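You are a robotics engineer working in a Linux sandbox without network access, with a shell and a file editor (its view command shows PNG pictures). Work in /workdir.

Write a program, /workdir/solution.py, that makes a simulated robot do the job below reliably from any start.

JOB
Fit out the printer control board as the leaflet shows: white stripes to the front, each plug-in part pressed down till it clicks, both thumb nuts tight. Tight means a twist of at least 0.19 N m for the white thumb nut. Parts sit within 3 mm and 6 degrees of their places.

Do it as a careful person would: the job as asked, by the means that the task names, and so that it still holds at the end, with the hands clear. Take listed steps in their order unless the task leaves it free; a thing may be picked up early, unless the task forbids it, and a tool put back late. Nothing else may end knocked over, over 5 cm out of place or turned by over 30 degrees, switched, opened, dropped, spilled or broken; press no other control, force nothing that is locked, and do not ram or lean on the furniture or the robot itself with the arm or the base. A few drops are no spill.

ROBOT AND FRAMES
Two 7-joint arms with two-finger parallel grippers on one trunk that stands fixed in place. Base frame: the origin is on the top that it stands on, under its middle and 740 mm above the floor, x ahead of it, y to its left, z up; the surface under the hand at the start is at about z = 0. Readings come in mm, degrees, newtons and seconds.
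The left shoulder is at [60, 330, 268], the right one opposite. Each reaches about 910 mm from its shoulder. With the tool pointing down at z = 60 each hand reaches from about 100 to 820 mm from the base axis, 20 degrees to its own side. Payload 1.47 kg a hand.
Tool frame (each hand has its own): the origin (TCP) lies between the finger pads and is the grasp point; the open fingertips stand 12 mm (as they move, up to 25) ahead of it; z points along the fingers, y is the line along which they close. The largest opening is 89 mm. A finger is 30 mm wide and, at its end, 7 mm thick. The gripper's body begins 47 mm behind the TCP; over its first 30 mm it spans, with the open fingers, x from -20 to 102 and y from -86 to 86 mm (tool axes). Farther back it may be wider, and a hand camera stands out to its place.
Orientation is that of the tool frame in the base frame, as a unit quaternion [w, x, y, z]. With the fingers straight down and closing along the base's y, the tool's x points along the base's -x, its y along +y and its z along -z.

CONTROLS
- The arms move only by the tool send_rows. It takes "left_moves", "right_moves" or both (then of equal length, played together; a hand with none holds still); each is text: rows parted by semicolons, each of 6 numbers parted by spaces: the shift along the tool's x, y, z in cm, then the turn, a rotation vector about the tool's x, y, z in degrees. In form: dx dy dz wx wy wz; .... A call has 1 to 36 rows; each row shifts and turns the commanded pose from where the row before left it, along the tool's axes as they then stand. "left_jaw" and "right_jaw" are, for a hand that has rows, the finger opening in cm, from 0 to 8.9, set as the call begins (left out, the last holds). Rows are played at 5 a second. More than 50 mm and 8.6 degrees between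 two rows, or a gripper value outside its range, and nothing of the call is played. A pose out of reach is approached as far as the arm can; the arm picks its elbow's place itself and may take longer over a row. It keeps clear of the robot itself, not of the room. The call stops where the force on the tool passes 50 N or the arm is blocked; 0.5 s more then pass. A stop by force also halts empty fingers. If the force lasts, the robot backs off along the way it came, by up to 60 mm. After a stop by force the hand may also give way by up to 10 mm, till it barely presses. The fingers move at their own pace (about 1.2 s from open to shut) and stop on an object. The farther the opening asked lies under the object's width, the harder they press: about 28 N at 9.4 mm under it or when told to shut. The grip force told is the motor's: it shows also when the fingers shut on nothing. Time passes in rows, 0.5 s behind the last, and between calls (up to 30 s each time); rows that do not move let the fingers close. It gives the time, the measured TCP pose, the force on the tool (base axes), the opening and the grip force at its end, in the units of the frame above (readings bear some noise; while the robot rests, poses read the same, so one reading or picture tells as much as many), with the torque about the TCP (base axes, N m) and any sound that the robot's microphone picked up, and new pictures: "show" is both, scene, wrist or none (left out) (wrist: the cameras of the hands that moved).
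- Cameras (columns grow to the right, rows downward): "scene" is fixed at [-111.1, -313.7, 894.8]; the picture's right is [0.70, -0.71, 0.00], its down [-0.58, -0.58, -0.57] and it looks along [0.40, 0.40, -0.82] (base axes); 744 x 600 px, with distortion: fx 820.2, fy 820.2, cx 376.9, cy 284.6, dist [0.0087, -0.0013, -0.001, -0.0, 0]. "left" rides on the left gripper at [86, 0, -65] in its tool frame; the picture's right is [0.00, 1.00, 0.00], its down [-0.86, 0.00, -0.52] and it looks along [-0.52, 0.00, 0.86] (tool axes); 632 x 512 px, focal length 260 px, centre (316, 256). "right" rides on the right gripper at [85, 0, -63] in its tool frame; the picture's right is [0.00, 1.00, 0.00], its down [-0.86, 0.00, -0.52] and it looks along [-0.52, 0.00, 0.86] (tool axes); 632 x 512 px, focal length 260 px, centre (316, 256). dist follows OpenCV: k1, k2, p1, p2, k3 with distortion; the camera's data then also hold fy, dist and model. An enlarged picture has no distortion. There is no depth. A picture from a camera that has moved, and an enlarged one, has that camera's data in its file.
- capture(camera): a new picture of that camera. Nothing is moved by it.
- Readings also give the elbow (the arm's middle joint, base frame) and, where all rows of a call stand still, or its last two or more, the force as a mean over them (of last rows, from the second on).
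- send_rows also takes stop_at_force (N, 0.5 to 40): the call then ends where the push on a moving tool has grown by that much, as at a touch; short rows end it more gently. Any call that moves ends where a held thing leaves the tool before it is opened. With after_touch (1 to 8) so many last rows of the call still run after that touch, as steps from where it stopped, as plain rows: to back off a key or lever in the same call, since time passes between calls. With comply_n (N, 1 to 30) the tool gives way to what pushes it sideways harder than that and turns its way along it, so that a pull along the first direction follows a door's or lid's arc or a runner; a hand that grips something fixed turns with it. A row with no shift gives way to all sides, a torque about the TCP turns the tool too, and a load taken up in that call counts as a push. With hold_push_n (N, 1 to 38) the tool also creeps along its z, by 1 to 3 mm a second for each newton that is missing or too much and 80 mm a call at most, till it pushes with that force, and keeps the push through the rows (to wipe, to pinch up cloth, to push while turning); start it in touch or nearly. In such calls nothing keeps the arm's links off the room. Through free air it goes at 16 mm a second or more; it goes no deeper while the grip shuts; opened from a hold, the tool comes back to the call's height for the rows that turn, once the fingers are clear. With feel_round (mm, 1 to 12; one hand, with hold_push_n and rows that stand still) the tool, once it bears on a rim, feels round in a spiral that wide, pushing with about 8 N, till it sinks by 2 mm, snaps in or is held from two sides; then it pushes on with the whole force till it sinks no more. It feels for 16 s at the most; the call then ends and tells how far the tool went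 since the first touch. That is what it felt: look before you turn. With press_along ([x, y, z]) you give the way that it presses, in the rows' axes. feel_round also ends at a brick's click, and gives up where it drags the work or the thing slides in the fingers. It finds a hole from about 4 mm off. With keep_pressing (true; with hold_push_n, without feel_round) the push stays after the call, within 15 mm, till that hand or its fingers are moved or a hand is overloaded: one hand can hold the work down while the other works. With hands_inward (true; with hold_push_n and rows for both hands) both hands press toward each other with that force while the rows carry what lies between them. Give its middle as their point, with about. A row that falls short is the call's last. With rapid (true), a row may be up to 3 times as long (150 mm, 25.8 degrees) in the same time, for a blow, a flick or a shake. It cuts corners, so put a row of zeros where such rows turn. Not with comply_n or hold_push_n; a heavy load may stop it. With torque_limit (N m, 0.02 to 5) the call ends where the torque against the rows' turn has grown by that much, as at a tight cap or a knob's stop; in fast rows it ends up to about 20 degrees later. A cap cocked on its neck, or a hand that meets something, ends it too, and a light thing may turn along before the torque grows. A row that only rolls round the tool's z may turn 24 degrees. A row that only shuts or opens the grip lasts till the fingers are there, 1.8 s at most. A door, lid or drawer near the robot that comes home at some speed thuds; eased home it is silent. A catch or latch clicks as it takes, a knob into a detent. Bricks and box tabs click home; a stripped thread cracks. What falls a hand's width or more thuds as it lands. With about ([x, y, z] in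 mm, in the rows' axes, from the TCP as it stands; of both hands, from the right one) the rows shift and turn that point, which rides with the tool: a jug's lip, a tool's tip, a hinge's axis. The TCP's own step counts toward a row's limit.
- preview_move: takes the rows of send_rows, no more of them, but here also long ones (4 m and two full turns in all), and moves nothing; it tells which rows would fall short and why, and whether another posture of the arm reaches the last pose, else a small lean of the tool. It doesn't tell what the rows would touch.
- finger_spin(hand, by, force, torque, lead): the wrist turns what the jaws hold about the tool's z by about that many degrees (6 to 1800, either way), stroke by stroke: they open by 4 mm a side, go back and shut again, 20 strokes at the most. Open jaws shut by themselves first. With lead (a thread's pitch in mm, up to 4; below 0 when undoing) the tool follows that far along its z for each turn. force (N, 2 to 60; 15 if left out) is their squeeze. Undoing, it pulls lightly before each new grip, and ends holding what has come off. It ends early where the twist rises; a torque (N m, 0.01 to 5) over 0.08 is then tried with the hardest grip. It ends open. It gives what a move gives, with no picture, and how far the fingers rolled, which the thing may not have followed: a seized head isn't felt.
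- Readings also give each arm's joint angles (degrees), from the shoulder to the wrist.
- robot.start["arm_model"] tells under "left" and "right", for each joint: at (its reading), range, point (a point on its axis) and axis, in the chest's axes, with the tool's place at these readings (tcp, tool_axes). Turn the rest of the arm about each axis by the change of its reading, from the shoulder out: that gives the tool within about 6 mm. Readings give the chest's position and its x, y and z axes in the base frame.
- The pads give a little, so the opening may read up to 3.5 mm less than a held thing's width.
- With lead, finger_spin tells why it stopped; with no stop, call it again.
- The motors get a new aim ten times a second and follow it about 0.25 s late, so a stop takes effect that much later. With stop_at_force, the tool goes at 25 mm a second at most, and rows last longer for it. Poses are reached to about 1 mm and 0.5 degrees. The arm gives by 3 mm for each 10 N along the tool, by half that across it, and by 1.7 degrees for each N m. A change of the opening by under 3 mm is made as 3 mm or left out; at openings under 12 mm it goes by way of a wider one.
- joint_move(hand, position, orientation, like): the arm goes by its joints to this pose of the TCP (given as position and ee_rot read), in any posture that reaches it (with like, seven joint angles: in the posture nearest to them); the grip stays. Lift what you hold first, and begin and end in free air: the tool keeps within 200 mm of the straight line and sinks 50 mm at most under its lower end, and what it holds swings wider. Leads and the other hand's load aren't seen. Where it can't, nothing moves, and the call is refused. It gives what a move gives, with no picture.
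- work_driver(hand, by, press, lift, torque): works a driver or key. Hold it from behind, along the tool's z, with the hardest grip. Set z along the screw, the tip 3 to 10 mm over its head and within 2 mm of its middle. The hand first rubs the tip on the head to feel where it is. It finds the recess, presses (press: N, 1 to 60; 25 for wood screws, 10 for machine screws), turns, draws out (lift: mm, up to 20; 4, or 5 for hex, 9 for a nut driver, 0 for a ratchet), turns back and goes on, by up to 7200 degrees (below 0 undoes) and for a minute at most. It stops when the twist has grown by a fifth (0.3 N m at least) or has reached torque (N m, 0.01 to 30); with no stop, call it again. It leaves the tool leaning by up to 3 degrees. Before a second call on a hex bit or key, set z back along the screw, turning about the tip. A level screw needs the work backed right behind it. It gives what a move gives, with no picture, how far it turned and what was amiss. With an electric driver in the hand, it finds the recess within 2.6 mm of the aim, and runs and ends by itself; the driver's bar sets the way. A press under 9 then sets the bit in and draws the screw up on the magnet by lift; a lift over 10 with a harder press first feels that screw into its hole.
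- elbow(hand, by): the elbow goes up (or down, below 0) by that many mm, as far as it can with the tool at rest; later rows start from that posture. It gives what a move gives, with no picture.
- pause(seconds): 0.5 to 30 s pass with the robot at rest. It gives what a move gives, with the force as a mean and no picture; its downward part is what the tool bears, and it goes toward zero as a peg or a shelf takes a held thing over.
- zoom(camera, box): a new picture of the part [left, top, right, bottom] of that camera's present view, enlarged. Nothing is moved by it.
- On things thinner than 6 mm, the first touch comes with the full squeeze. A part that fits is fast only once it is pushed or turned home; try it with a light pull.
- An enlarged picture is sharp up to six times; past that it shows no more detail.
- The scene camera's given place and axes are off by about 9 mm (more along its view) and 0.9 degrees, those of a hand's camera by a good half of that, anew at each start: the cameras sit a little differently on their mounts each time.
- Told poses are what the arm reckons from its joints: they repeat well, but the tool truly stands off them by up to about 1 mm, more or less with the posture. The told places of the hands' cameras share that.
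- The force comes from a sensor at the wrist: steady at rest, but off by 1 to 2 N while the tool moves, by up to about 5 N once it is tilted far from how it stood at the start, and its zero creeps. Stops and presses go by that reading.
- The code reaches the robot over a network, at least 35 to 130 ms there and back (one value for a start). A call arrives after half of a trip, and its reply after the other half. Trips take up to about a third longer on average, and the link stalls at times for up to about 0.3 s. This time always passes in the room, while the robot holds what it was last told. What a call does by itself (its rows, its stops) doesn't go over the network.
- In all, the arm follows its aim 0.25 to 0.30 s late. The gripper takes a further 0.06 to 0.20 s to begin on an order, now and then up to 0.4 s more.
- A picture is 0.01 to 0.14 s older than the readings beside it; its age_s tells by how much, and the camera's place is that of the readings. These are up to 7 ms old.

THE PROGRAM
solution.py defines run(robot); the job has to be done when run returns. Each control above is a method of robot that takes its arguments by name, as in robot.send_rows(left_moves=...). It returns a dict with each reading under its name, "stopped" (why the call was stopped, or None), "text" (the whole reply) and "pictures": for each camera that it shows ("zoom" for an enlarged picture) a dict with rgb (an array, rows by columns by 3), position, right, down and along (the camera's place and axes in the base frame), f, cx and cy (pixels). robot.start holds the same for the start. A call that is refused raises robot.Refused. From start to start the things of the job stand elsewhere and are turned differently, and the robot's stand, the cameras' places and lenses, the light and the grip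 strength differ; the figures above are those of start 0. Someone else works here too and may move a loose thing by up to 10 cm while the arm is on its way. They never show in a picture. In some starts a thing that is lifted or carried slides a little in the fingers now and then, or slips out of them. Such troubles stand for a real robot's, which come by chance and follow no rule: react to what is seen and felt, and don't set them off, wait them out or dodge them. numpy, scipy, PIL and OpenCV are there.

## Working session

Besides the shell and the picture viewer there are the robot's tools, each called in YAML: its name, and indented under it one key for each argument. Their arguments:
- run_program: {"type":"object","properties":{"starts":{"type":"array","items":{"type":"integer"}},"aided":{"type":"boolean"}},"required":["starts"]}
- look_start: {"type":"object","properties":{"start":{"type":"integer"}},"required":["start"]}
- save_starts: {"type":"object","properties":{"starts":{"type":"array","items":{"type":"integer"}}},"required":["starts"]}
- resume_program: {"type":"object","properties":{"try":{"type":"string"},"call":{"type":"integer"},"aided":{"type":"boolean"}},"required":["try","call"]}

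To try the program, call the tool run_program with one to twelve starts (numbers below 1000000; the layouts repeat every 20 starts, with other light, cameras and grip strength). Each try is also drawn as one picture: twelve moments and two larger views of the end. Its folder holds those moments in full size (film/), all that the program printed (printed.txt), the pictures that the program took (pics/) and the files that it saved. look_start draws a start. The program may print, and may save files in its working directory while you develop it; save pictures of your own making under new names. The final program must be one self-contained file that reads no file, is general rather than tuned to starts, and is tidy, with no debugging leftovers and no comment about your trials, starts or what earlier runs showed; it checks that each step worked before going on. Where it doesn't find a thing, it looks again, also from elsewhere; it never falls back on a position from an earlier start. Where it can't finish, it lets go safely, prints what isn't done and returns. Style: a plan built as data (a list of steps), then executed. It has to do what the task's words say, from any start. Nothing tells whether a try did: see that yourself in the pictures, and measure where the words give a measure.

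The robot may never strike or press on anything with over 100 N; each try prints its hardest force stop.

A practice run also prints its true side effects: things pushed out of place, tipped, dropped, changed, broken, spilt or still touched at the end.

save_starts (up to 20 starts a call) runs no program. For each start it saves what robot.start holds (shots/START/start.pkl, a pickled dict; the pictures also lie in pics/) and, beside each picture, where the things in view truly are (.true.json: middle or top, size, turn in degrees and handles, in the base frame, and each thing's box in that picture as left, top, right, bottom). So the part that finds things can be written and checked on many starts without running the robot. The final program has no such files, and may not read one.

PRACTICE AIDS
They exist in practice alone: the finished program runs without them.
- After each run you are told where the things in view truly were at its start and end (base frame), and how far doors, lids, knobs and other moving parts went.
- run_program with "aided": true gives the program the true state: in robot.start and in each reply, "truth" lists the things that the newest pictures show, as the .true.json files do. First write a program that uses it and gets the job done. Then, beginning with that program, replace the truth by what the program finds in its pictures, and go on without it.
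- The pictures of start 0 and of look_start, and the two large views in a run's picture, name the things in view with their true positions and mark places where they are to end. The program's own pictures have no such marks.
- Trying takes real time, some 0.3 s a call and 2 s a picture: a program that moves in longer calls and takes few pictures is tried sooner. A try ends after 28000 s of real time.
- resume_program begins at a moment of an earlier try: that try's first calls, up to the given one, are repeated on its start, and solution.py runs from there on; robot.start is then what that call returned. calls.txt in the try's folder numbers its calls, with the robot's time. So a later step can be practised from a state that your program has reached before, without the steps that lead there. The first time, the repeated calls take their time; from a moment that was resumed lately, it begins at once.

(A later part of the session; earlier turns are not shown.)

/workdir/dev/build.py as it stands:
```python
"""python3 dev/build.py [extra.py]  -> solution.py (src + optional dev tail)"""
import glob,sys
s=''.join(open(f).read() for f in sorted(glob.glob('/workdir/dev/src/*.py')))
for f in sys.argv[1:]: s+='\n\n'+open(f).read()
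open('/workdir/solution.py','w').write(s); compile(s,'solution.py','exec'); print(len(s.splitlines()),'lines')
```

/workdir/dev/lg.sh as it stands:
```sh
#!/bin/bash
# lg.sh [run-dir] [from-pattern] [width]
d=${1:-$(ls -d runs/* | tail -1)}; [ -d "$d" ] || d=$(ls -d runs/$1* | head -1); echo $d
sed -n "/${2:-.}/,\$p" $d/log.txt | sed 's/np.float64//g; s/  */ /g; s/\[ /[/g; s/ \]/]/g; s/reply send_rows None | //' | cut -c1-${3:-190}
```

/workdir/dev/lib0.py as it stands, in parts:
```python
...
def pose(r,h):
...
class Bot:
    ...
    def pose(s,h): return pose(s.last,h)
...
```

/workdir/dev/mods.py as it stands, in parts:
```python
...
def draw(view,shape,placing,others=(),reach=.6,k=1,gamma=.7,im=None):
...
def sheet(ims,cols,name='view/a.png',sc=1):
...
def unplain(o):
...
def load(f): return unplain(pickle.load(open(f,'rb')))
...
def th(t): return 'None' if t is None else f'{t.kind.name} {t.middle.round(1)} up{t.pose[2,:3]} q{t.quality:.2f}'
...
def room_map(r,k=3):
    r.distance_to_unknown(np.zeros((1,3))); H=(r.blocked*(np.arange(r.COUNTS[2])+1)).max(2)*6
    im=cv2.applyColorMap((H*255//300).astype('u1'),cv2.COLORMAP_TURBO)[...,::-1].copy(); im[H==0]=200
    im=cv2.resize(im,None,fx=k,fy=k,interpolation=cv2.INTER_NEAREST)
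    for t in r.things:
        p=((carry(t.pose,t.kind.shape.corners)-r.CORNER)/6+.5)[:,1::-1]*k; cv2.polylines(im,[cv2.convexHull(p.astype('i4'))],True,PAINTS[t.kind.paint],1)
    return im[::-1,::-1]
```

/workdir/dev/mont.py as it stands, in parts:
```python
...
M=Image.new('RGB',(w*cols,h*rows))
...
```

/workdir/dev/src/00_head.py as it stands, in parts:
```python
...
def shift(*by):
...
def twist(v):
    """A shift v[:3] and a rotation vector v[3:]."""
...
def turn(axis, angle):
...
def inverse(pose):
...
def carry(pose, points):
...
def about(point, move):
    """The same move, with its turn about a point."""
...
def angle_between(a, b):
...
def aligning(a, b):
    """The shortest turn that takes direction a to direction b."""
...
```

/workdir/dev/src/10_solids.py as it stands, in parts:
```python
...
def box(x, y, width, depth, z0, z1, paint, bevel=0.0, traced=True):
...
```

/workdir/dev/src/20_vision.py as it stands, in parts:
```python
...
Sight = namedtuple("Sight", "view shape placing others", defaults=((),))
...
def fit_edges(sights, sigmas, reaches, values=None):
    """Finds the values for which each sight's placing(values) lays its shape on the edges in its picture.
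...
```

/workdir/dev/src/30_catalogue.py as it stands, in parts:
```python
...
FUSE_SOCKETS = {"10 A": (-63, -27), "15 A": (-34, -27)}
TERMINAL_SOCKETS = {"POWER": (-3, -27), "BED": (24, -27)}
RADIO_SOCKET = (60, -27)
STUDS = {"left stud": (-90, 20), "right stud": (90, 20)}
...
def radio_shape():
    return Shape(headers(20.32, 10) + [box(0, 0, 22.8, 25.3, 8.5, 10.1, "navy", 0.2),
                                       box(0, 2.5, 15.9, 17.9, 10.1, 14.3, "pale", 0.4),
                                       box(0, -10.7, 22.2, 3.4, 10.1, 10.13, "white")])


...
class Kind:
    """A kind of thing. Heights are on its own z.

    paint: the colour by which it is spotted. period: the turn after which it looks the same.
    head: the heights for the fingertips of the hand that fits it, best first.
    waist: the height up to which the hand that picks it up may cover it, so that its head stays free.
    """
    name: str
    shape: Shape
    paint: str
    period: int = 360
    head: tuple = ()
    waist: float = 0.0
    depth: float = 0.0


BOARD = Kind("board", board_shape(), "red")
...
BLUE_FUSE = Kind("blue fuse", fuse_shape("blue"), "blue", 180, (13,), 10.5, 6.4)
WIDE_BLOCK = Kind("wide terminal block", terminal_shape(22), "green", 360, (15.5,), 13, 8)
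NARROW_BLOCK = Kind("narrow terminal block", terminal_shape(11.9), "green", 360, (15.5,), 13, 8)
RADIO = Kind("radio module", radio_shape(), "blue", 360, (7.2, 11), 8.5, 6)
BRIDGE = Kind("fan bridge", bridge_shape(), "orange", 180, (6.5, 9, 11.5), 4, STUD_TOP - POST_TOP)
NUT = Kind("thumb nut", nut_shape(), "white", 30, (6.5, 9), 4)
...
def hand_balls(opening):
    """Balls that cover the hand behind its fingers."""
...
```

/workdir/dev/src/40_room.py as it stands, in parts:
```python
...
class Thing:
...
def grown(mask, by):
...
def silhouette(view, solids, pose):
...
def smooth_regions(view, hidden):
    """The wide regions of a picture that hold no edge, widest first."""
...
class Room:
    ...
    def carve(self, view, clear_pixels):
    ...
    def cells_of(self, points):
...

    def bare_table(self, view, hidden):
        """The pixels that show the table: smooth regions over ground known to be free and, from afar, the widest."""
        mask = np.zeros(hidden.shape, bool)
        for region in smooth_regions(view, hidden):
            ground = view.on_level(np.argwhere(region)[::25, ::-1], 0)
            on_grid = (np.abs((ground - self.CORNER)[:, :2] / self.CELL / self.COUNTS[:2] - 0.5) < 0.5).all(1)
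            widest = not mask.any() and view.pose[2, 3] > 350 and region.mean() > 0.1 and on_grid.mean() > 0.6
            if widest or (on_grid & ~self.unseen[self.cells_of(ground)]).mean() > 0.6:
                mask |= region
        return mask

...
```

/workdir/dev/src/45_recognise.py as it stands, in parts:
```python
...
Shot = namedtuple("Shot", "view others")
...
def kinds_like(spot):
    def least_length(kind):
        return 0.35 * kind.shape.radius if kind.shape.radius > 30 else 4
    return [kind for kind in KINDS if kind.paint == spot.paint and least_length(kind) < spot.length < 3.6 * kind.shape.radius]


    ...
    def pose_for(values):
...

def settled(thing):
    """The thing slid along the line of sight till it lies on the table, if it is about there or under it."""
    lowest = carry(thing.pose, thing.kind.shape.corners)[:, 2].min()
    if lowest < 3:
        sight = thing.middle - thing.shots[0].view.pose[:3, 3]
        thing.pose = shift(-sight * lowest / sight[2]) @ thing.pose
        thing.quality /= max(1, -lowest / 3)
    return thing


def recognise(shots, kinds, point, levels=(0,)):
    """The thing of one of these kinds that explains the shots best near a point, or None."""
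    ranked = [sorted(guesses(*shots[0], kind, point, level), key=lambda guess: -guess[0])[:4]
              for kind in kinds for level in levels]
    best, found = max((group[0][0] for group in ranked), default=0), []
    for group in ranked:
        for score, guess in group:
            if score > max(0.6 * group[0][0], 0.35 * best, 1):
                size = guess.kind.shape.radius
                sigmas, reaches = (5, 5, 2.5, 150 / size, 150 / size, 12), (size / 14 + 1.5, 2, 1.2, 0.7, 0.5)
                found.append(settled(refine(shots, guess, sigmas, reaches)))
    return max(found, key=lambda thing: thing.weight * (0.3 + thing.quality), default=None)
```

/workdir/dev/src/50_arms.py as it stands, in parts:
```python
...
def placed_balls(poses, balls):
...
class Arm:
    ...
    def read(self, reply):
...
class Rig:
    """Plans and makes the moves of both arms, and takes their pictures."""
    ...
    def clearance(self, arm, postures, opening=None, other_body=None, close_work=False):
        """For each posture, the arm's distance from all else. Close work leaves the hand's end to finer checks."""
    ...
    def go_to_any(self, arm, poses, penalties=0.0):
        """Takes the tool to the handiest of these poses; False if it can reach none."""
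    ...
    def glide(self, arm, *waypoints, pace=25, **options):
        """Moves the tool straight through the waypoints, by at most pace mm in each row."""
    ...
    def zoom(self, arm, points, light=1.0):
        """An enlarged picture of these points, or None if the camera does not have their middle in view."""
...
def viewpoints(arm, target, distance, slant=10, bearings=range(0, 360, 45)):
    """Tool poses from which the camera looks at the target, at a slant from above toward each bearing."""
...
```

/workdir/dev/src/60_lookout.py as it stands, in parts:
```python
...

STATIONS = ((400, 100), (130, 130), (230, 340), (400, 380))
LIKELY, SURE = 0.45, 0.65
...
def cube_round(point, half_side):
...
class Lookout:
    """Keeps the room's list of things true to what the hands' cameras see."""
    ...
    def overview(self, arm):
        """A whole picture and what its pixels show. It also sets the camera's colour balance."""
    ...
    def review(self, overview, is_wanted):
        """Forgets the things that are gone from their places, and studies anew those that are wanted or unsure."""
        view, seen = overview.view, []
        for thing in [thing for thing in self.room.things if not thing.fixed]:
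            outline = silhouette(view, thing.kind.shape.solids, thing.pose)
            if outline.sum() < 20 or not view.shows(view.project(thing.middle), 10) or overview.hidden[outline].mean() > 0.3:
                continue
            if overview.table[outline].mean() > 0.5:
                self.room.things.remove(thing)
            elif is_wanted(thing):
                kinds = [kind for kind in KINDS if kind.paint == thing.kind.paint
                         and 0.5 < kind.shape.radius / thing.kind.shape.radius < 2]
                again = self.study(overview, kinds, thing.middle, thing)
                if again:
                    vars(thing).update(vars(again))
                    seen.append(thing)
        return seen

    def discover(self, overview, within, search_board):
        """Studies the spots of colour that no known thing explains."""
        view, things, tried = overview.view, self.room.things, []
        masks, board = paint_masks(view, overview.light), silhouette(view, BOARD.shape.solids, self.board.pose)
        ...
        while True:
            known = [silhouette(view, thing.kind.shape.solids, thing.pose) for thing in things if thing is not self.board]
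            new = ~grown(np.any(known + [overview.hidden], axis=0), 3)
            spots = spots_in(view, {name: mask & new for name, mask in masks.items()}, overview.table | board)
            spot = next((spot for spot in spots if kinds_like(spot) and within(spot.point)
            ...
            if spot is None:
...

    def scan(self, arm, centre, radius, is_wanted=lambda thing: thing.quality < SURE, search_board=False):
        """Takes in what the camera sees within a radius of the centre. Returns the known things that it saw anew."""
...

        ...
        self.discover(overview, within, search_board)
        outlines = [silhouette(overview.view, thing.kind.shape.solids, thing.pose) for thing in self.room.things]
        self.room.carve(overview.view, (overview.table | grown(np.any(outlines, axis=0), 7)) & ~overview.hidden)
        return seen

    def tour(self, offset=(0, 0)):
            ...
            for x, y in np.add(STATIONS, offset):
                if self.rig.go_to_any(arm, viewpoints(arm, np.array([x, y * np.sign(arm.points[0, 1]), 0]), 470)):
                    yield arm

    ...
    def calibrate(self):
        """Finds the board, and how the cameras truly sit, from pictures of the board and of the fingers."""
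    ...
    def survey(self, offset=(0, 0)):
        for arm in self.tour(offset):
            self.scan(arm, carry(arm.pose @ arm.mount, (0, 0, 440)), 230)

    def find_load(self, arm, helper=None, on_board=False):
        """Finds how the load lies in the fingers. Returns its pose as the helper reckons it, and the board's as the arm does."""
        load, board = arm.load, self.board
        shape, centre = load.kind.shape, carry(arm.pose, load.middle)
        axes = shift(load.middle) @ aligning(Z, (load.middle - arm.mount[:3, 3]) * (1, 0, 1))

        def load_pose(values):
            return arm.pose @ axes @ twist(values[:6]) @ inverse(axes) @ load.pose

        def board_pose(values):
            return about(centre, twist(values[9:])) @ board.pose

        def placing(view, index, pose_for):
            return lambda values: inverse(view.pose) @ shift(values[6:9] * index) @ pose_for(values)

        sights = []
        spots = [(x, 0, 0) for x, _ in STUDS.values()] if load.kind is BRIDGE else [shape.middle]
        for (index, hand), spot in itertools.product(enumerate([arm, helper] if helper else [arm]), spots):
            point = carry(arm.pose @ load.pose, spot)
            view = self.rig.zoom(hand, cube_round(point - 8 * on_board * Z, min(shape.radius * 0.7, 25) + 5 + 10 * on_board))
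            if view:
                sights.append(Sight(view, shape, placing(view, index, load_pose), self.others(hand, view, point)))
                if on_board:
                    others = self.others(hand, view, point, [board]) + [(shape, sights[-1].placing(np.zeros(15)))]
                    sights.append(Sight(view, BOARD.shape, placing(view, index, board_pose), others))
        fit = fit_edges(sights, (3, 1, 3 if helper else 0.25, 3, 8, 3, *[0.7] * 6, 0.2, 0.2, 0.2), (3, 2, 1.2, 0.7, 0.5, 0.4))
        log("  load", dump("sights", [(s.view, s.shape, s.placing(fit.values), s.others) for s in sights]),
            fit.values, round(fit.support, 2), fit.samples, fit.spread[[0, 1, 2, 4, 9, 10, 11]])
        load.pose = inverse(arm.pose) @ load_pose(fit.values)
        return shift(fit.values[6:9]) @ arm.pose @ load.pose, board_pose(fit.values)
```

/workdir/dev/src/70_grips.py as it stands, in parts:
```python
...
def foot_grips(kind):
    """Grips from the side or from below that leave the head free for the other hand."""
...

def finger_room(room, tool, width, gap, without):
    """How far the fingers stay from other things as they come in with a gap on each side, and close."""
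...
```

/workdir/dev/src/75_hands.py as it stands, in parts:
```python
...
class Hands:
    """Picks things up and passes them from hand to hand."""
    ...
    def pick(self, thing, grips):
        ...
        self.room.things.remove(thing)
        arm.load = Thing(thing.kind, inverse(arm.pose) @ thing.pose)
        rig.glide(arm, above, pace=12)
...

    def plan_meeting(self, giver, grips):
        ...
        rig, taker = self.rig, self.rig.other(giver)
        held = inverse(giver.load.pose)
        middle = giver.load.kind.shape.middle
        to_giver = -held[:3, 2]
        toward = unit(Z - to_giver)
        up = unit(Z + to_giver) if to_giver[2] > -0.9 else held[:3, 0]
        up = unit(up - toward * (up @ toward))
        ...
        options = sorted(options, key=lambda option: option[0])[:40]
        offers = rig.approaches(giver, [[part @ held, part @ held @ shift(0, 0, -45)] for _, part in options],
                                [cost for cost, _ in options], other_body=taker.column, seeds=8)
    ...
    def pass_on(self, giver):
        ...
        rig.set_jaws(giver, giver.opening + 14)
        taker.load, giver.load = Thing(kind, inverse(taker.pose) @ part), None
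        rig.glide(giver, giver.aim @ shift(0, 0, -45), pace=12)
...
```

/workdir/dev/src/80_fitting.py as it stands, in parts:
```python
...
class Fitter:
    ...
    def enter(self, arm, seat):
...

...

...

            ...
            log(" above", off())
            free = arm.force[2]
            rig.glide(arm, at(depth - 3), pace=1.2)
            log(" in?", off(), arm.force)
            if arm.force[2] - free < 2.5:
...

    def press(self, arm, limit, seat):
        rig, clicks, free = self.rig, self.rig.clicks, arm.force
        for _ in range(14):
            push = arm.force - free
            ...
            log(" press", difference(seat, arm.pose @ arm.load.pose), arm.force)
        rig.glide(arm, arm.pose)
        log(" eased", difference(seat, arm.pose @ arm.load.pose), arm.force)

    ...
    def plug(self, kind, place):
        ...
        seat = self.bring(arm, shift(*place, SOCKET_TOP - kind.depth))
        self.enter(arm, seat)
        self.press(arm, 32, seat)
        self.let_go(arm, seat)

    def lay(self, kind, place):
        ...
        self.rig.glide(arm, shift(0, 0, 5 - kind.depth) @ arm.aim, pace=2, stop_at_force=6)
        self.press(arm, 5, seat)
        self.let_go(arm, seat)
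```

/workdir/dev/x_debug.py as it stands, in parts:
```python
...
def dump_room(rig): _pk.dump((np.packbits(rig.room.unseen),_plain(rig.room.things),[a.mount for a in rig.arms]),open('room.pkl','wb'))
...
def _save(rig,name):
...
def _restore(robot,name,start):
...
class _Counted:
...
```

```bash
cd /workdir && dev/lg.sh 015 . 170 | grep -v ' err \| lifted\| released\| correction'
```

```text
runs/015_start0
[0 0s] ===== red fuse 87
[4 73s] rec 001_rec 1 [231. -41.] -> red fuse [232.1 -41.6 3.1] up[0. 1. -0.05] q0.79
[4 73s] rec 002_rec 1 [271. -65.] -> thumb nut [282.7 -70.3 13.9] up[0.25 0.97 0.04] q0.17
[4 73s] pick right [0. 23.2 -5. 69.28 69.28 -69.28] ((19.0), (17.28000259399414)) 6
[7 78s] closed 18.8 [0.2 0. -0.2] [0.24 -0.34 0.3 -0.14 0.03 -0.11]
[8 80s] load 004_sights [0.18 -0.18 -0.01 -0.47 1.2 -0.19 0. 0. 0. 0. 0. 0. 0. 0. 0.] 0.77 133 [0.02 0.05 0.25 0.28 0.7 0.7 0.7]
[8 80s] meet 2.2530113719782494 [241.25 -84.17 90.67] [-0.3 0.65 -0.7] 5.71056243579908 1 [32.18 -13.31 -4.3 163.8 65.64 50.33 39.94] [102.07 -27.01 -49.11 161.19 -135.62
[13 91s] load 005_sights [0.07 0.02 -0.81 0.6 1.81 -0.13 -0.13 -0.3 0.42 0. 0. 0. 0. 0. 0.] 0.6 178 [0.05 0.05 0.74 0.62 0.7 0.7 0.7]
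[16 96s] closed 5.2 5.200000000000003 [-0.1 0. -0.1] [0. -0.4 0.3]
[18 99s] load 006_sights [-0.29 -0.41 -0.52 3.32 0.23 -3.3 0.04 0.04 0.4 0. 0. 0. 0. 0. 0.] 0.83 137 [0.04 0.16 0.42 0.53 0.7 0.7 0.7]
[22 108s] load 007_sights [0.04 -0.03 0. -1.96 0.23 2.06 0. 0. 0. -0.46 0.49 -0.03 -0.04 0. -0.04] 0.95 455 [0.06 0.29 0.24 1.09 0.06 0.11 0.12]
[23 110s] above [-0.14 -0.69 8.61 -0.02 0.08 0.18]
[24 112s] in? [0.01 -0.44 5.21 0.07 0. 0.18] [-2.4 0.5 7.2]
[25 113s] load 008_sights [-0.01 0.1 0. -1.8 -0.3 1.12 0. 0. 0. -0.15 0.14 -0.04 -0.04 -0. 0.02] 0.94 508 [0.05 0.27 0.24 0.92 0.05 0.12 0.13]
[26 114s] above [-0.09 -0.14 8.61 -0.22 -0.05 -0.14]
[27 115s] in? [-0.49 0.06 5.51 -0.06 -0.05 -0.14] [-2.6 1. 6.3]
[28 132s] the left tool went since the first touch: [0.1, 0.1, -2.6]
[28 132s] felt [-1.02 -0.23 2.91 -0.22 0.59 -0.95] [-2.3 -5.6 4.2]
[29 133s] press [-0.96 -0.29 2.91 -0.3 0.51 -0.14] [-4.6 -4.4 10.4]
[30 134s] press [-0.91 -0.54 2.51 -0.22 0.43 -0.14] [-5.6 -2.8 15.2]
[31 134s] heard: snap
[31 134s] press [-0.11 -0.45 -0.58 -0.38 0.43 0.02] [-2.9 -1.9 13.]
[32 135s] eased [-0.17 -0.49 -0.58 -0.14 0.68 0.83] [-3.8 -4.9 7.4]
[34 138s] seated 009_seated [-0.03 -0. -0.15 0.43 0.1 0.79] 0.8183736665657726
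[34 138s] ===== wide terminal block 133
[34 138s] TROUBLE no pick
[34 138s] Traceback (most recent call last):
 File "solution.py", line 1682, in run
 _save(rig,f'state{robot.n}.pkl'); log('=====',k.name,robot.n); f(k,p)
 ~^^^^^
 File "solution.py", line 1612, in plug
 arm = self.fetch(kind)
 File "solution.py", line 1549, in fetch
 raise Trouble("no pick")
<run_path>.Trouble: no pick
```

```bash
cd /workdir && cat >> dev/mods.py <<'EOF'
def log(*a): print(*a)
def dump(*a): return ''
def rig_of(name,start):
    class R: pass
    R.start=pickle.load(open(f'/workdir/shots/{start%20}/start.pkl','rb')); rig=Rig(R); eyes=Lookout(rig)
    u,things,m,g,l,*aims=pickle.load(open('/workdir/runs/'+name,'rb'))
    rig.room.unseen=np.unpackbits(u)[:rig.room.unseen.size].reshape(rig.room.unseen.shape)>0; rig.room.things[:]=unplain(things); eyes.board=rig.room.things[0]
    for i,a in enumerate(rig.arms): a.mount=m[i]; a.load=unplain(l[i])
    return rig,eyes
EOF
cat > dev/t1.py <<'EOF'
import sys; sys.path.insert(0,'/workdir/dev')
from mods import *
rig,eyes=rig_of('015_start0/state133.pkl',0); r=rig.room
t=[t for t in r.things if t.kind is WIDE_BLOCK][0]; print(th(t))
for g in foot_grips(t.kind):
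    tool=t.pose@g.tool; lean=angle_between(tool[:3,2],-Z)
    if lean<20 and g.contact>40: print(round(lean),carry(g.tool,(0,0,25.4)),round(g.contact),[round(float(finger_room(r,tool,g.width,gap,[t])),1) for gap in (6,3)],[r.clearance(placed_balls((tool@shift(0,0,-h))[None],hand_balls(34))).min().round() for h in (0,60)])
sheet([room_map(r,4)],1)
EOF
python3 dev/t1.py
```

```text
wide terminal block [ 350.  -212.1    6.4] up[0.02 1.   0.01] q0.99
1 [ 0.   -9.26 -2.5 ] 56 [-2.1, -2.1] [np.float64(10.0), np.float64(3.0)]
1 [ 0.   -5.86 -2.5 ] 54 [1.3, 1.3] [np.float64(13.0), np.float64(1.0)]
1 [ 0.   -5.06 -2.5 ] 51 [2.1, 2.1] [np.float64(14.0), np.float64(1.0)]
1 [ 0.   -3.76 -2.5 ] 45 [3.4, 3.4] [np.float64(16.0), np.float64(-0.0)]
1 [  0.   -15.54  -2.5 ] 56 [-8.3, -8.3] [np.float64(4.0), np.float64(6.0)]
```

View /workdir/view/a.png

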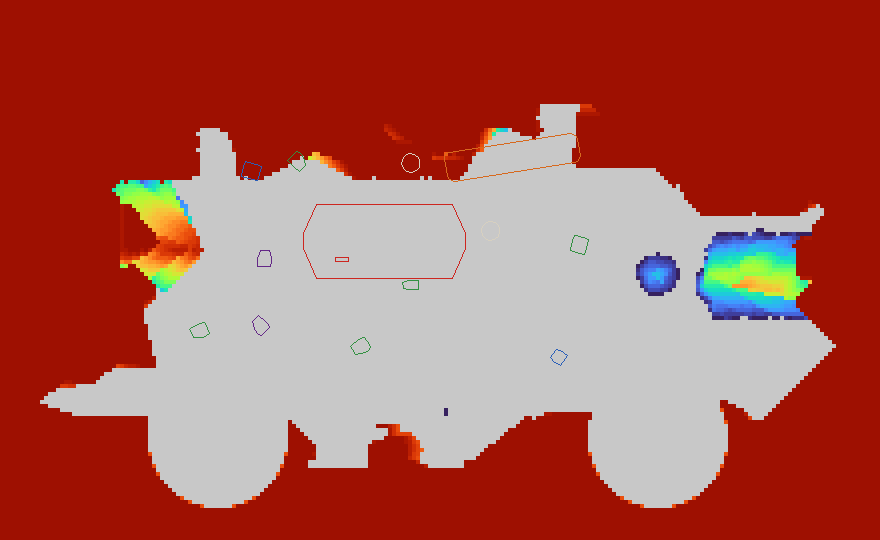

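```bash
cd /workdir && python3 - <<'EOF'
p='dev/src/40_room.py'; s=open(p).read()
s=s.replace('''        mask = np.zeros(hidden.shape, bool)
        for region in smooth_regions(view, hidden):
''','''        mask, covered = np.zeros(hidden.shape, bool), self.silhouettes(view)
        for region in smooth_regions(view, hidden):
''')
s=s.replace("if widest or (on_grid & ~self.unseen[self.cells_of(ground)]).mean() > 0.6:","if covered[region].mean() < 0.6 and (widest or (on_grid & ~self.unseen[self.cells_of(ground)]).mean() > 0.6):")
s=s.replace('''    def bare_table(self''','''    def silhouettes(self, view, without=()):
        masks = [silhouette(view, thing.kind.shape.solids, thing.pose) for thing in self.things if thing not in without]
        return np.any(masks + [np.zeros(view.rgb.shape[:2], bool)], axis=0)

    def bare_table(self''')
open(p,'w').write(s)
p='dev/src/60_lookout.py'; s=open(p).read()
s=s.replace("STATIONS = ((400, 100), (130, 130), (230, 340), (400, 380))","STATIONS = ((510, 100), (150, 120), (240, 340), (490, 350))")
s=s.replace('''            known = [silhouette(view, thing.kind.shape.solids, thing.pose) for thing in things if thing is not self.board]
            new = ~grown(np.any(known + [overview.hidden], axis=0), 3)
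''','''            new = ~grown(self.room.silhouettes(view, [self.board]) | overview.hidden, 3)
''')
s=s.replace('''        outlines = [silhouette(overview.view, thing.kind.shape.solids, thing.pose) for thing in self.room.things]
        self.room.carve(overview.view, (overview.table | grown(np.any(outlines, axis=0), 7)) & ~overview.hidden)
''','''        self.room.carve(overview.view, (overview.table | grown(self.room.silhouettes(overview.view), 7)) & ~overview.hidden)
''')
s=s.replace('''                if self.rig.go_to_any(arm, viewpoints(arm, np.array([x, y * np.sign(arm.points[0, 1]), 0]), 470)):
''','''                if self.rig.go_to_any(arm, viewpoints(arm, np.array([x, y * np.sign(arm.points[0, 1]), 470]), 0)):
''')
s=s.replace("self.scan(arm, carry(arm.pose @ arm.mount, (0, 0, 440)), 230)","self.scan(arm, carry(arm.pose, arm.mount[:3, 3]) - X * 30, 230)")
s=s[:s.index("\n    def find_load(")]
s+='''
    def find_load(self, arm, helper=None, on_board=False):
        """Finds how the load lies between the flat pads, where it can only slide and turn in their plane.

        Returns its pose as the helper reckons it, and the board's pose as the arm reckons it.
        """
        load, board = arm.load, self.board
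        shape, centre = load.kind.shape, carry(arm.pose, load.middle)
        axes = shift(load.middle) @ aligning(Z, (load.middle - arm.mount[:3, 3]) * (1, 0, 1))

        def load_pose(values):
            return arm.pose @ axes @ twist([values[0], 0, values[1], 0, values[2], 0]) @ inverse(axes) @ load.pose

        def board_pose(values):
            return about(centre, twist(values[7:])) @ board.pose

        def placing(hand, view, pose_for):
            return lambda values: (inverse(view.pose) @ shift(arm.pose[:3, 1] * values[3] if hand is arm else values[4:7])
                                   @ pose_for(values))

        sights = []
        spots = [(x, 0, 0) for x, _ in STUDS.values()] if load.kind is BRIDGE else [shape.middle]
        for hand, spot in itertools.product([arm, helper] if helper else [arm], spots):
            point = carry(arm.pose @ load.pose, spot)
            view = self.rig.zoom(hand, cube_round(point - 8 * on_board * Z, min(shape.radius * 0.7, 25) + 5 + 10 * on_board))
            if view:
                sights.append(Sight(view, shape, placing(hand, view, load_pose), self.others(hand, view, point)))
                if on_board:
                    others = self.others(hand, view, point, [board]) + [(shape, sights[-1].placing(np.zeros(13)))]
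                    sights.append(Sight(view, BOARD.shape, placing(hand, view, board_pose), others))
        fit = fit_edges(sights, (3, 3 if helper else 0.25, 5, 0.4, *[0.7] * 6, 0.2, 0.2, 0.2), (3, 2, 1.2, 0.7, 0.5, 0.4))
        log("  load", dump("sights", [(s.view, s.shape, s.placing(fit.values), s.others) for s in sights]),
            fit.values[:4], fit.values[4:7] if helper else fit.values[7:10] if on_board else "", round(fit.support, 2), fit.samples, fit.spread[:3])
        load.pose = inverse(arm.pose) @ load_pose(fit.values)
        return shift(fit.values[4:7]) @ arm.pose @ load.pose, board_pose(fit.values)
'''
open(p,'w').write(s)
p='dev/src/70_grips.py'; s=open(p).read()
s=s.replace('''def finger_room(''','''def held(kind, grip, seen):
    """The thing in the tool's frame, once the pads have squared it up. Before that, it was seen at a pose there."""
    load = Thing(kind, inverse(grip.tool))
    load.pose = shift((carry(seen, kind.shape.middle) - load.middle) * (1, 0, 1)) @ load.pose
    return load


def finger_room(''')
open(p,'w').write(s)
p='dev/src/75_hands.py'; s=open(p).read()
s=s.replace("arm.load = Thing(thing.kind, inverse(arm.pose) @ thing.pose)","arm.load = held(thing.kind, plan.grip, inverse(arm.pose) @ thing.pose)")
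s=s.replace("Thing(kind, inverse(taker.pose) @ part), None","held(kind, grip, inverse(taker.pose) @ part), None")
s=s.replace("held = inverse(giver.load.pose)","hold = inverse(giver.load.pose)").replace("-held[:3, 2]","-hold[:3, 2]").replace("held[:3, 0]","hold[:3, 0]").replace("part @ held, part @ held @","part @ hold, part @ hold @")
open(p,'w').write(s)
p='dev/src/80_fitting.py'; s=open(p).read()
s=s.replace("        rig.glide(arm, arm.pose)\n","        rig.glide(arm, shift((arm.force - free) * (0.15, 0.15, 0.3)) @ arm.aim)\n")
s=s.replace('''    def press(self, arm, limit, seat):
        rig, clicks, free = self.rig, self.rig.clicks, arm.force
''','''    def press(self, arm, limit, seat, free):
        rig, clicks = self.rig, self.rig.clicks
''').replace("        self.enter(arm, seat)\n","        free = arm.force\n        self.enter(arm, seat)\n").replace("32, seat)","32, seat, free)").replace("5, seat)","5, seat, free)")
open(p,'w').write(s)
EOF
cat > dev/x_test.py <<'EOF'
def run(robot):
    robot=_Counted(robot)
    try:
        rig=Rig(robot); eyes=Lookout(rig); hands=Hands(rig,eyes); fitter=Fitter(rig,eyes,hands)
        eyes.calibrate(); eyes.survey(); dump_room(rig); log('SURVEYED',_tm.process_time())
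        for i,(f,k,p) in enumerate([(fitter.plug,BLUE_FUSE,FUSE_SOCKETS['15 A']),(fitter.plug,WIDE_BLOCK,TERMINAL_SOCKETS['POWER']),(fitter.plug,NARROW_BLOCK,TERMINAL_SOCKETS['BED']),(fitter.plug,RADIO,RADIO_SOCKET),(fitter.lay,BRIDGE,(0,20))]):
            _save(rig,f'state{robot.n}.pkl'); log('=====',k.name,robot.n); f(k,p)
        _save(rig,f'state{robot.n}.pkl'); log('=====',robot.n)
    except Exception: log(_tb.format_exc()[-600:])
EOF
python3 dev/build.py dev/x_debug.py dev/x_test.py
```

```text
1699 lines
```

run_program:
  starts: [0]

```text
start 0: the program ran to its end; ended at 82 s after 91 calls; force stops 0; side effects: none; picture: runs/016_start0/film.png
truly, at the start (base frame, mm): orange fan bridge middle [482.0, -112.0, 8.0], turned 99.0 degrees; green motor driver middle [220.0, 358.0, 7.0], turned 115.0 degrees; green motor driver middle [475.0, 210.0, 7.0], turned -136.0 degrees; green motor driver middle [197.0, 116.0, 7.0], turned 124.0 degrees; purple motor driver middle [229.0, 268.0, 7.0], turned 44.0 degrees; purple motor driver middle [331.0, 261.0, 7.0], turned 2.0 degrees; blue radio module middle [461.0, 280.0, 7.0], turned -16.0 degrees; red fuse middle [232.0, -41.0, 3.0], turned -88.0 degrees; blue fuse middle [180.0, -181.0, 3.0], turned -35.0 degrees; wide terminal block middle [350.0, -211.0, 6.0], turned -106.0 degrees; narrow terminal block middle [289.0, 41.0, 6.0], turned 67.0 degrees; white thumb nut middle [474.0, 41.0, 8.0], turned -113.0 degrees; white thumb nut middle [372.0, -80.0, 8.0], turned -63.0 degrees; white plug holder middle [290.0, -120.0, 5.0], turned -90.0 degrees; clogged drive shaft middle [305.0, -330.0, 39.0], turned -90.0 degrees; orange shaft holder middle [305.0, -330.0, 8.0], turned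 -90.0 degrees
truly, at the end (base frame, mm): orange fan bridge middle [482.0, -112.0, 8.0], turned 99.0 degrees; green motor driver middle [220.0, 358.0, 7.0], turned 115.0 degrees; green motor driver middle [475.0, 210.0, 7.0], turned -136.0 degrees; green motor driver middle [197.0, 116.0, 7.0], turned 124.0 degrees; purple motor driver middle [229.0, 268.0, 7.0], turned 44.0 degrees; purple motor driver middle [331.0, 261.0, 7.0], turned 2.0 degrees; blue radio module middle [461.0, 280.0, 7.0], turned -16.0 degrees; red fuse middle [232.0, -41.0, 3.0], turned -88.0 degrees; blue fuse middle [180.0, -181.0, 3.0], turned -35.0 degrees; wide terminal block middle [350.0, -211.0, 6.0], turned -106.0 degrees; narrow terminal block middle [289.0, 41.0, 6.0], turned 67.0 degrees; white thumb nut middle [474.0, 41.0, 8.0], turned -113.0 degrees; white thumb nut middle [372.0, -80.0, 8.0], turned -63.0 degrees; teal filament spool middle [365.0, 435.0, 84.0], turned 0.0 degrees; leaflet middle [584.0, -500.0, 133.0], turned -90.0 degrees; clogged drive shaft middle [305.0, -330.0, 39.0], turned -90.0 degrees
```

```bash
cd /workdir && python3 dev/chk_survey.py 016; dev/lg.sh 016 SURVEYED 140 | grep -v ' err \| lifted\| released\| correction\| meet\| above'
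```

```text
0
   13
   things; rms
   [0.89 0.89 0.45]
   ['[31 79s] TROUBLE no pick']
   green driver [198.  113.2   8. ] up[ 0.96  0.   -0.27] q0.59 vs green motor driver [ 1.  -2.8  1. ]
   purple driver [229.1 265.7   7.3] up[ 0.98 -0.   -0.19] q0.59 vs purple motor driver [ 0.1 -2.3  0.3]
runs/016_start0
[31 79s] SURVEYED 23.046295624
[31 79s] ===== blue fuse 91
[31 79s] TROUBLE no pick
[31 79s] Traceback (most recent call last):
 File "solution.py", line 1697, in run
 _save(rig,f'state{robot.n}.pkl'); log('=====',k.name,robot.n); f(k,p)
 ~^^^^^
 File "solution.py", line 1625, in plug
 arm = self.fetch(kind)
 File "solution.py", line 1562, in fetch
 raise Trouble("no pick")
<run_path>.Trouble: no pick
```

```bash
cd /workdir && python3 dev/mont.py view/b.png 4 0.6 $(ls runs/016_start0/pics/*_{left,right}.png | sort | tail -8) && python3 -c "
import cv2,numpy as np
a=cv2.imread('view/a.png')[:,:660];b=cv2.imread('view/b.png'); M=np.zeros((a.shape[0]+b.shape[0],b.shape[1],3),'u1'); M[:b.shape[0]]=b; M[b.shape[0]:,:660]=a; cv2.imwrite('view/a.png',M)"
```

```text
(no output)
```

View /workdir/view/a.png

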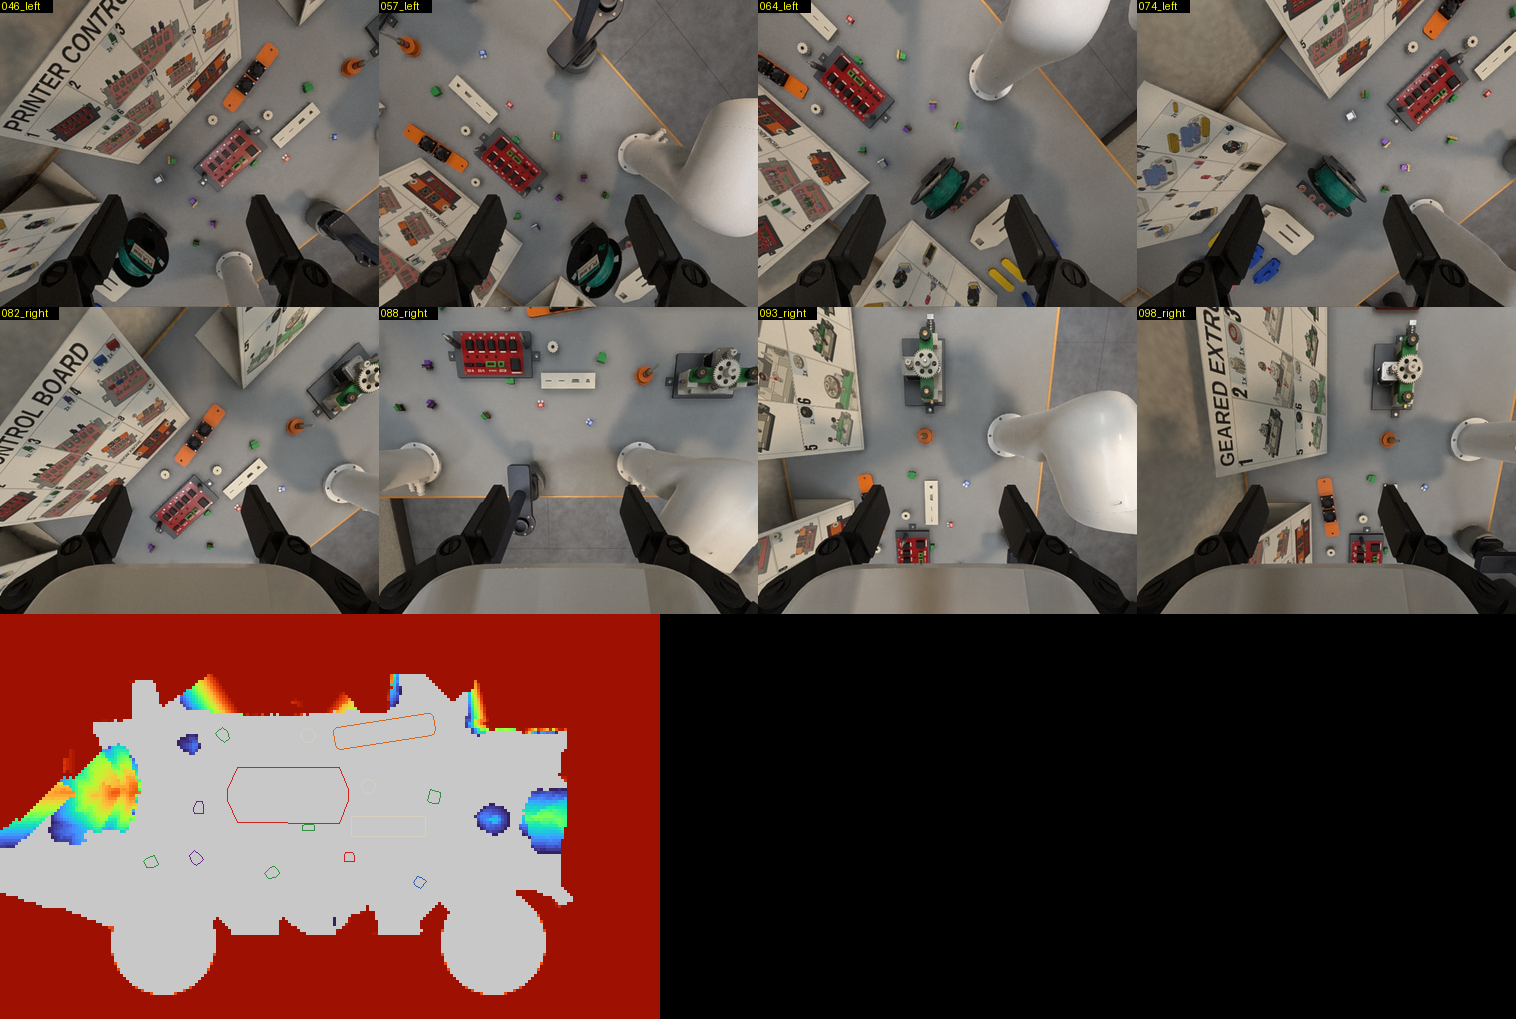

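```bash
cd /workdir && cat > dev/t1.py <<'EOF'
import sys; sys.path.insert(0,'/workdir/dev')
from mods import *
rig,eyes=rig_of('016_start0/state91.pkl',0); r=rig.room
t=[t for t in r.things if t.kind is BLUE_FUSE][0]; print(th(t))
for g in foot_grips(t.kind):
    tool=t.pose@g.tool; lean=angle_between(tool[:3,2],-Z)
    if lean<40 : print(round(lean),carry(g.tool,(0,0,25.4)),round(g.contact),[round(float(finger_room(r,tool,g.width,gap,[t])),1) for gap in (6,3)],[r.clearance(placed_balls((tool@shift(0,0,-h))[None],hand_balls(34))).min().round() for h in (0,60)])
EOF
python3 dev/t1.py; grep -E '\[4[56][0-9]\. +2[6-9][0-9]\.\]' runs/016_start0/log.txt
```

```text
blue fuse [ 180.7 -182.     3. ] up[0.03 1.   0.05] q0.92
3 [ 0.  -5.6 -5. ] 19 [-3.2, -3.2] [np.float64(17.0), np.float64(34.0)]
3 [ 0.  -2.2 -5. ] 17 [0.2, 0.2] [np.float64(21.0), np.float64(35.0)]
3 [ 0.  -1.4 -5. ] 14 [1.0, 1.0] [np.float64(22.0), np.float64(35.0)]
3 [  0.  -15.5  -5. ] 19 [-13.0, -13.0] [np.float64(7.0), np.float64(33.0)]
18 [ 0.   -9.61 -4.47] 11 [-10.9, -10.9] [np.float64(12.0), np.float64(52.0)]
18 [ 0.   -6.21 -4.47] 15 [-7.5, -7.5] [np.float64(15.0), np.float64(52.0)]
18 [ 0.   -5.41 -4.47] 14 [-6.7, -6.7] [np.float64(16.0), np.float64(52.0)]
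18 [ 0.   -4.11 -4.47] 11 [-5.4, -5.4] [np.float64(17.0), np.float64(52.0)]
33 [ 0.   -9.95 -2.92] 12 [-14.7, -14.7] [np.float64(-10.0), np.float64(31.0)]
33 [ 0.   -9.15 -2.92] 13 [-13.9, -13.9] [np.float64(-9.0), np.float64(32.0)]
33 [ 0.   -7.85 -2.92] 12 [-12.6, -12.6] [np.float64(-8.0), np.float64(33.0)]
[22 45s]   rec 009_rec 1 [461. 283.] -> thumb nut [462.8 287.2  13.8] up[0.51 0.83 0.22] q0.20
[26 62s]   rec 025_rec 1 [460. 279.] -> thumb nut [461.8 282.3  13.6] up[0.51 0.86 0.03] q0.31
```

```bash
cd /workdir && python3 - <<'EOF'
import re
p='dev/src/30_catalogue.py'; s=open(p).read()
s=s.replace("    paint: the colour by which it is spotted.","    colours: those by which it is spotted.").replace("    paint: str\n","    colours: str\n")
s=s.replace('radio_shape(), "blue"','radio_shape(), "blue white"')
open(p,'w').write(s)
p='dev/src/45_recognise.py'; s=open(p).read()
s=s.replace("if kind.paint == spot.paint and","if spot.paint in kind.colours and")
a=s.index("def settled"); b=s.index("def recognise")
s=s[:a]+'''def settled(thing):
    """The thing slid along the line of sight till it lies on the table, if it is about there or under it."""
    kind, sight = thing.kind, thing.middle - thing.shots[0].view.pose[:3, 3]
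    lowest = carry(thing.pose, kind.shape.corners)[:, 2].min()
    if lowest < 3:
        thing.quality /= max(1, -lowest / 3)
        ups = [carry(turn(Z, angle), rest[2, :3]) @ thing.pose[:3, :3].T
               for rest in rest_poses(kind) for angle in range(0, 360, kind.period)]
        up = max(ups, key=lambda up: up[2])
        if np.radians(angle_between(up, Z)) * kind.shape.radius < 1.8:
            thing.pose = about(thing.middle, aligning(up, Z)) @ thing.pose
        thing.pose = shift(-sight / sight[2] * carry(thing.pose, kind.shape.corners)[:, 2].min()) @ thing.pose
    return thing


'''+s[b:]
open(p,'w').write(s)
p='dev/src/60_lookout.py'; s=open(p).read()
s=s.replace("if kind.paint == thing.kind.paint\n","if set(kind.colours.split()) & set(thing.kind.colours.split())\n")
open(p,'w').write(s)
p='dev/mods.py'; s=open(p).read()
s=s.replace("PAINTS[t.kind.paint]","PAINTS[t.kind.colours.split()[0]]"); open(p,'w').write(s)
EOF
cat > dev/t1.py <<'EOF'
import sys; sys.path.insert(0,'/workdir/dev')
from mods import *
ims=[]
for f in ('016_start0/dump/009','016_start0/dump/025'):
    o=load(glob.glob(f'runs/{f}*')[0]); v=o[0]; oth=[tuple(x) for x in o[2]]
    t=recognise([Shot(v,oth)],[RADIO,NUT],o[4]); print(th(t)); ims.append(draw(v,t.kind.shape,inverse(v.pose)@t.pose,oth,k=3,gamma=.7)[468:1068,648:1248])
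sheet(ims,2)
EOF
python3 dev/t1.py
```

```text
radio module [461.1 279.    7.2] up[-0. -0.  1.] q0.55
radio module [460.3 279.8   7.2] up[0. 0. 1.] q0.65
```

View /workdir/view/a.png

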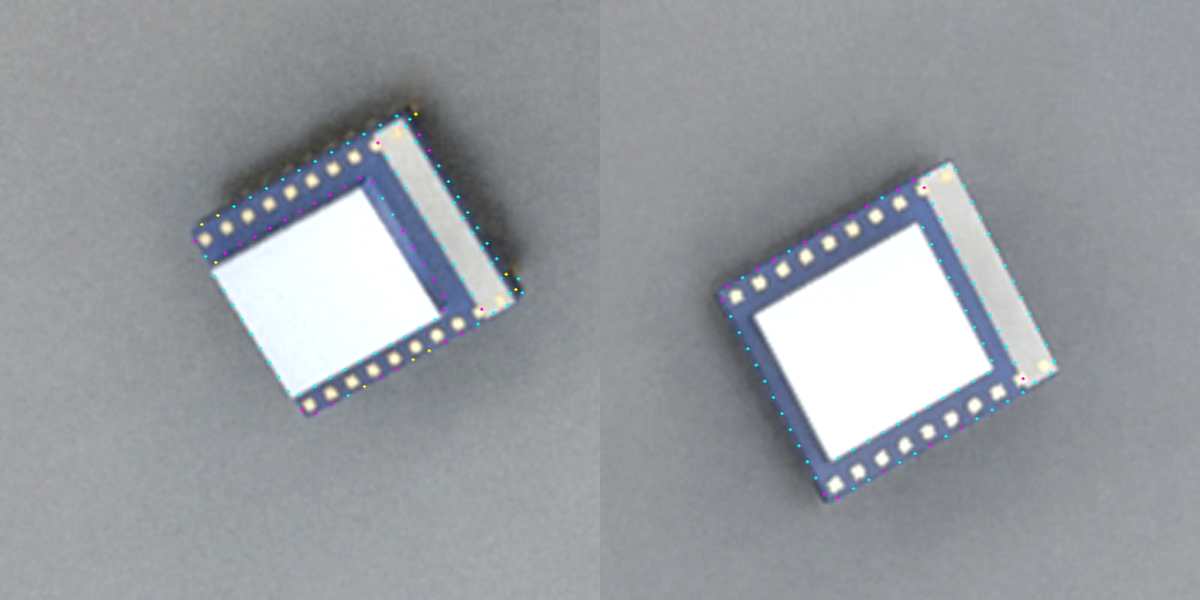

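```bash
cd /workdir && python3 - <<'EOF'
p='dev/src/30_catalogue.py'; s=open(p).read()
s=s.replace('''box(0, 2.5, 15.9, 17.9, 10.1, 14.3, "pale", 0.4),''','''box(0, 2.5, 15.9, 17.9, 10.1, 14.2, "navy", traced=False),
                                       box(0, 2.5, 15.7, 17.7, 14.2, 14.3, "pale"),''')
open(p,'w').write(s)
EOF
cat > dev/x_test.py <<'EOF'
START,TRY,CALL,FIRST=0,'016_start0',91,0
def run(robot):
    robot=_Counted(robot,CALL)
    try:
        rig,eyes=_restore(robot,f'{TRY}/state{CALL}.pkl',START); hands=Hands(rig,eyes); fitter=Fitter(rig,eyes,hands)
        for arm,p in zip(rig.arms,((460,280,0),(180,-180,0))):
            rig.go_to_any(arm,viewpoints(arm,np.array(p),330,15)); eyes.scan(arm,np.array(p),80,lambda t:True)
        for i,(f,k,p) in enumerate([(fitter.plug,BLUE_FUSE,FUSE_SOCKETS['15 A']),(fitter.plug,WIDE_BLOCK,TERMINAL_SOCKETS['POWER']),(fitter.plug,NARROW_BLOCK,TERMINAL_SOCKETS['BED']),(fitter.plug,RADIO,RADIO_SOCKET),(fitter.lay,BRIDGE,(0,20))][FIRST:]):
            _save(rig,f'state{robot.n}.pkl'); log('=====',k.name,robot.n)
            try: f(k,p)
            except Trouble:
                if any(a.load for a in rig.arms): raise
        _save(rig,f'state{robot.n}.pkl'); log('=====',robot.n)
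    except Exception: log(_tb.format_exc()[-600:])
EOF
python3 dev/build.py dev/x_debug.py dev/x_test.py
```

```text
1710 lines
```

resume_program:
  try: "016_start0"
  call: 91

```text
start 0: the program ran to its end; ended at 188 s after 82 calls; force stops 0; side effects: none; picture: runs/017_start0/film.png
truly, at the start (base frame, mm): orange fan bridge middle [482.0, -112.0, 8.0], turned 99.0 degrees; green motor driver middle [220.0, 358.0, 7.0], turned 115.0 degrees; green motor driver middle [475.0, 210.0, 7.0], turned -136.0 degrees; green motor driver middle [197.0, 116.0, 7.0], turned 124.0 degrees; purple motor driver middle [229.0, 268.0, 7.0], turned 44.0 degrees; purple motor driver middle [331.0, 261.0, 7.0], turned 2.0 degrees; blue radio module middle [461.0, 280.0, 7.0], turned -16.0 degrees; red fuse middle [232.0, -41.0, 3.0], turned -88.0 degrees; blue fuse middle [180.0, -181.0, 3.0], turned -35.0 degrees; wide terminal block middle [350.0, -211.0, 6.0], turned -106.0 degrees; narrow terminal block middle [289.0, 41.0, 6.0], turned 67.0 degrees; white thumb nut middle [474.0, 41.0, 8.0], turned -113.0 degrees; white thumb nut middle [372.0, -80.0, 8.0], turned -63.0 degrees; white plug holder middle [290.0, -120.0, 5.0], turned -90.0 degrees; clogged drive shaft middle [305.0, -330.0, 39.0], turned -90.0 degrees; orange shaft holder middle [305.0, -330.0, 8.0], turned -90.0 degrees
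truly, at the end (base frame, mm): orange fan bridge middle [482.0, -112.0, 8.0], turned 99.0 degrees; green motor driver middle [220.0, 358.0, 7.0], turned 115.0 degrees; green motor driver middle [475.0, 210.0, 7.0], turned -136.0 degrees; green motor driver middle [197.0, 116.0, 7.0], turned 124.0 degrees; purple motor driver middle [229.0, 268.0, 7.0], turned 44.0 degrees; purple motor driver middle [331.0, 261.0, 7.0], turned 2.0 degrees; blue radio module middle [328.0, 20.0, 22.0], turned -91.0 degrees; red fuse middle [232.0, -41.0, 3.0], turned -88.0 degrees; blue fuse middle [180.0, -181.0, 3.0], turned -35.0 degrees; wide terminal block middle [328.0, 83.0, 25.0], turned -90.0 degrees; narrow terminal block middle [289.0, 41.0, 6.0], turned 67.0 degrees; white thumb nut middle [474.0, 41.0, 8.0], turned -113.0 degrees; white thumb nut middle [372.0, -80.0, 8.0], turned -63.0 degrees; white plug holder middle [290.0, -120.0, 5.0], turned -90.0 degrees; leaflet middle [634.0, 80.0, 133.0], turned -90.0 degrees; black thumb nut middle [290.0, -438.0, 64.0], turned -90.0 degrees
```

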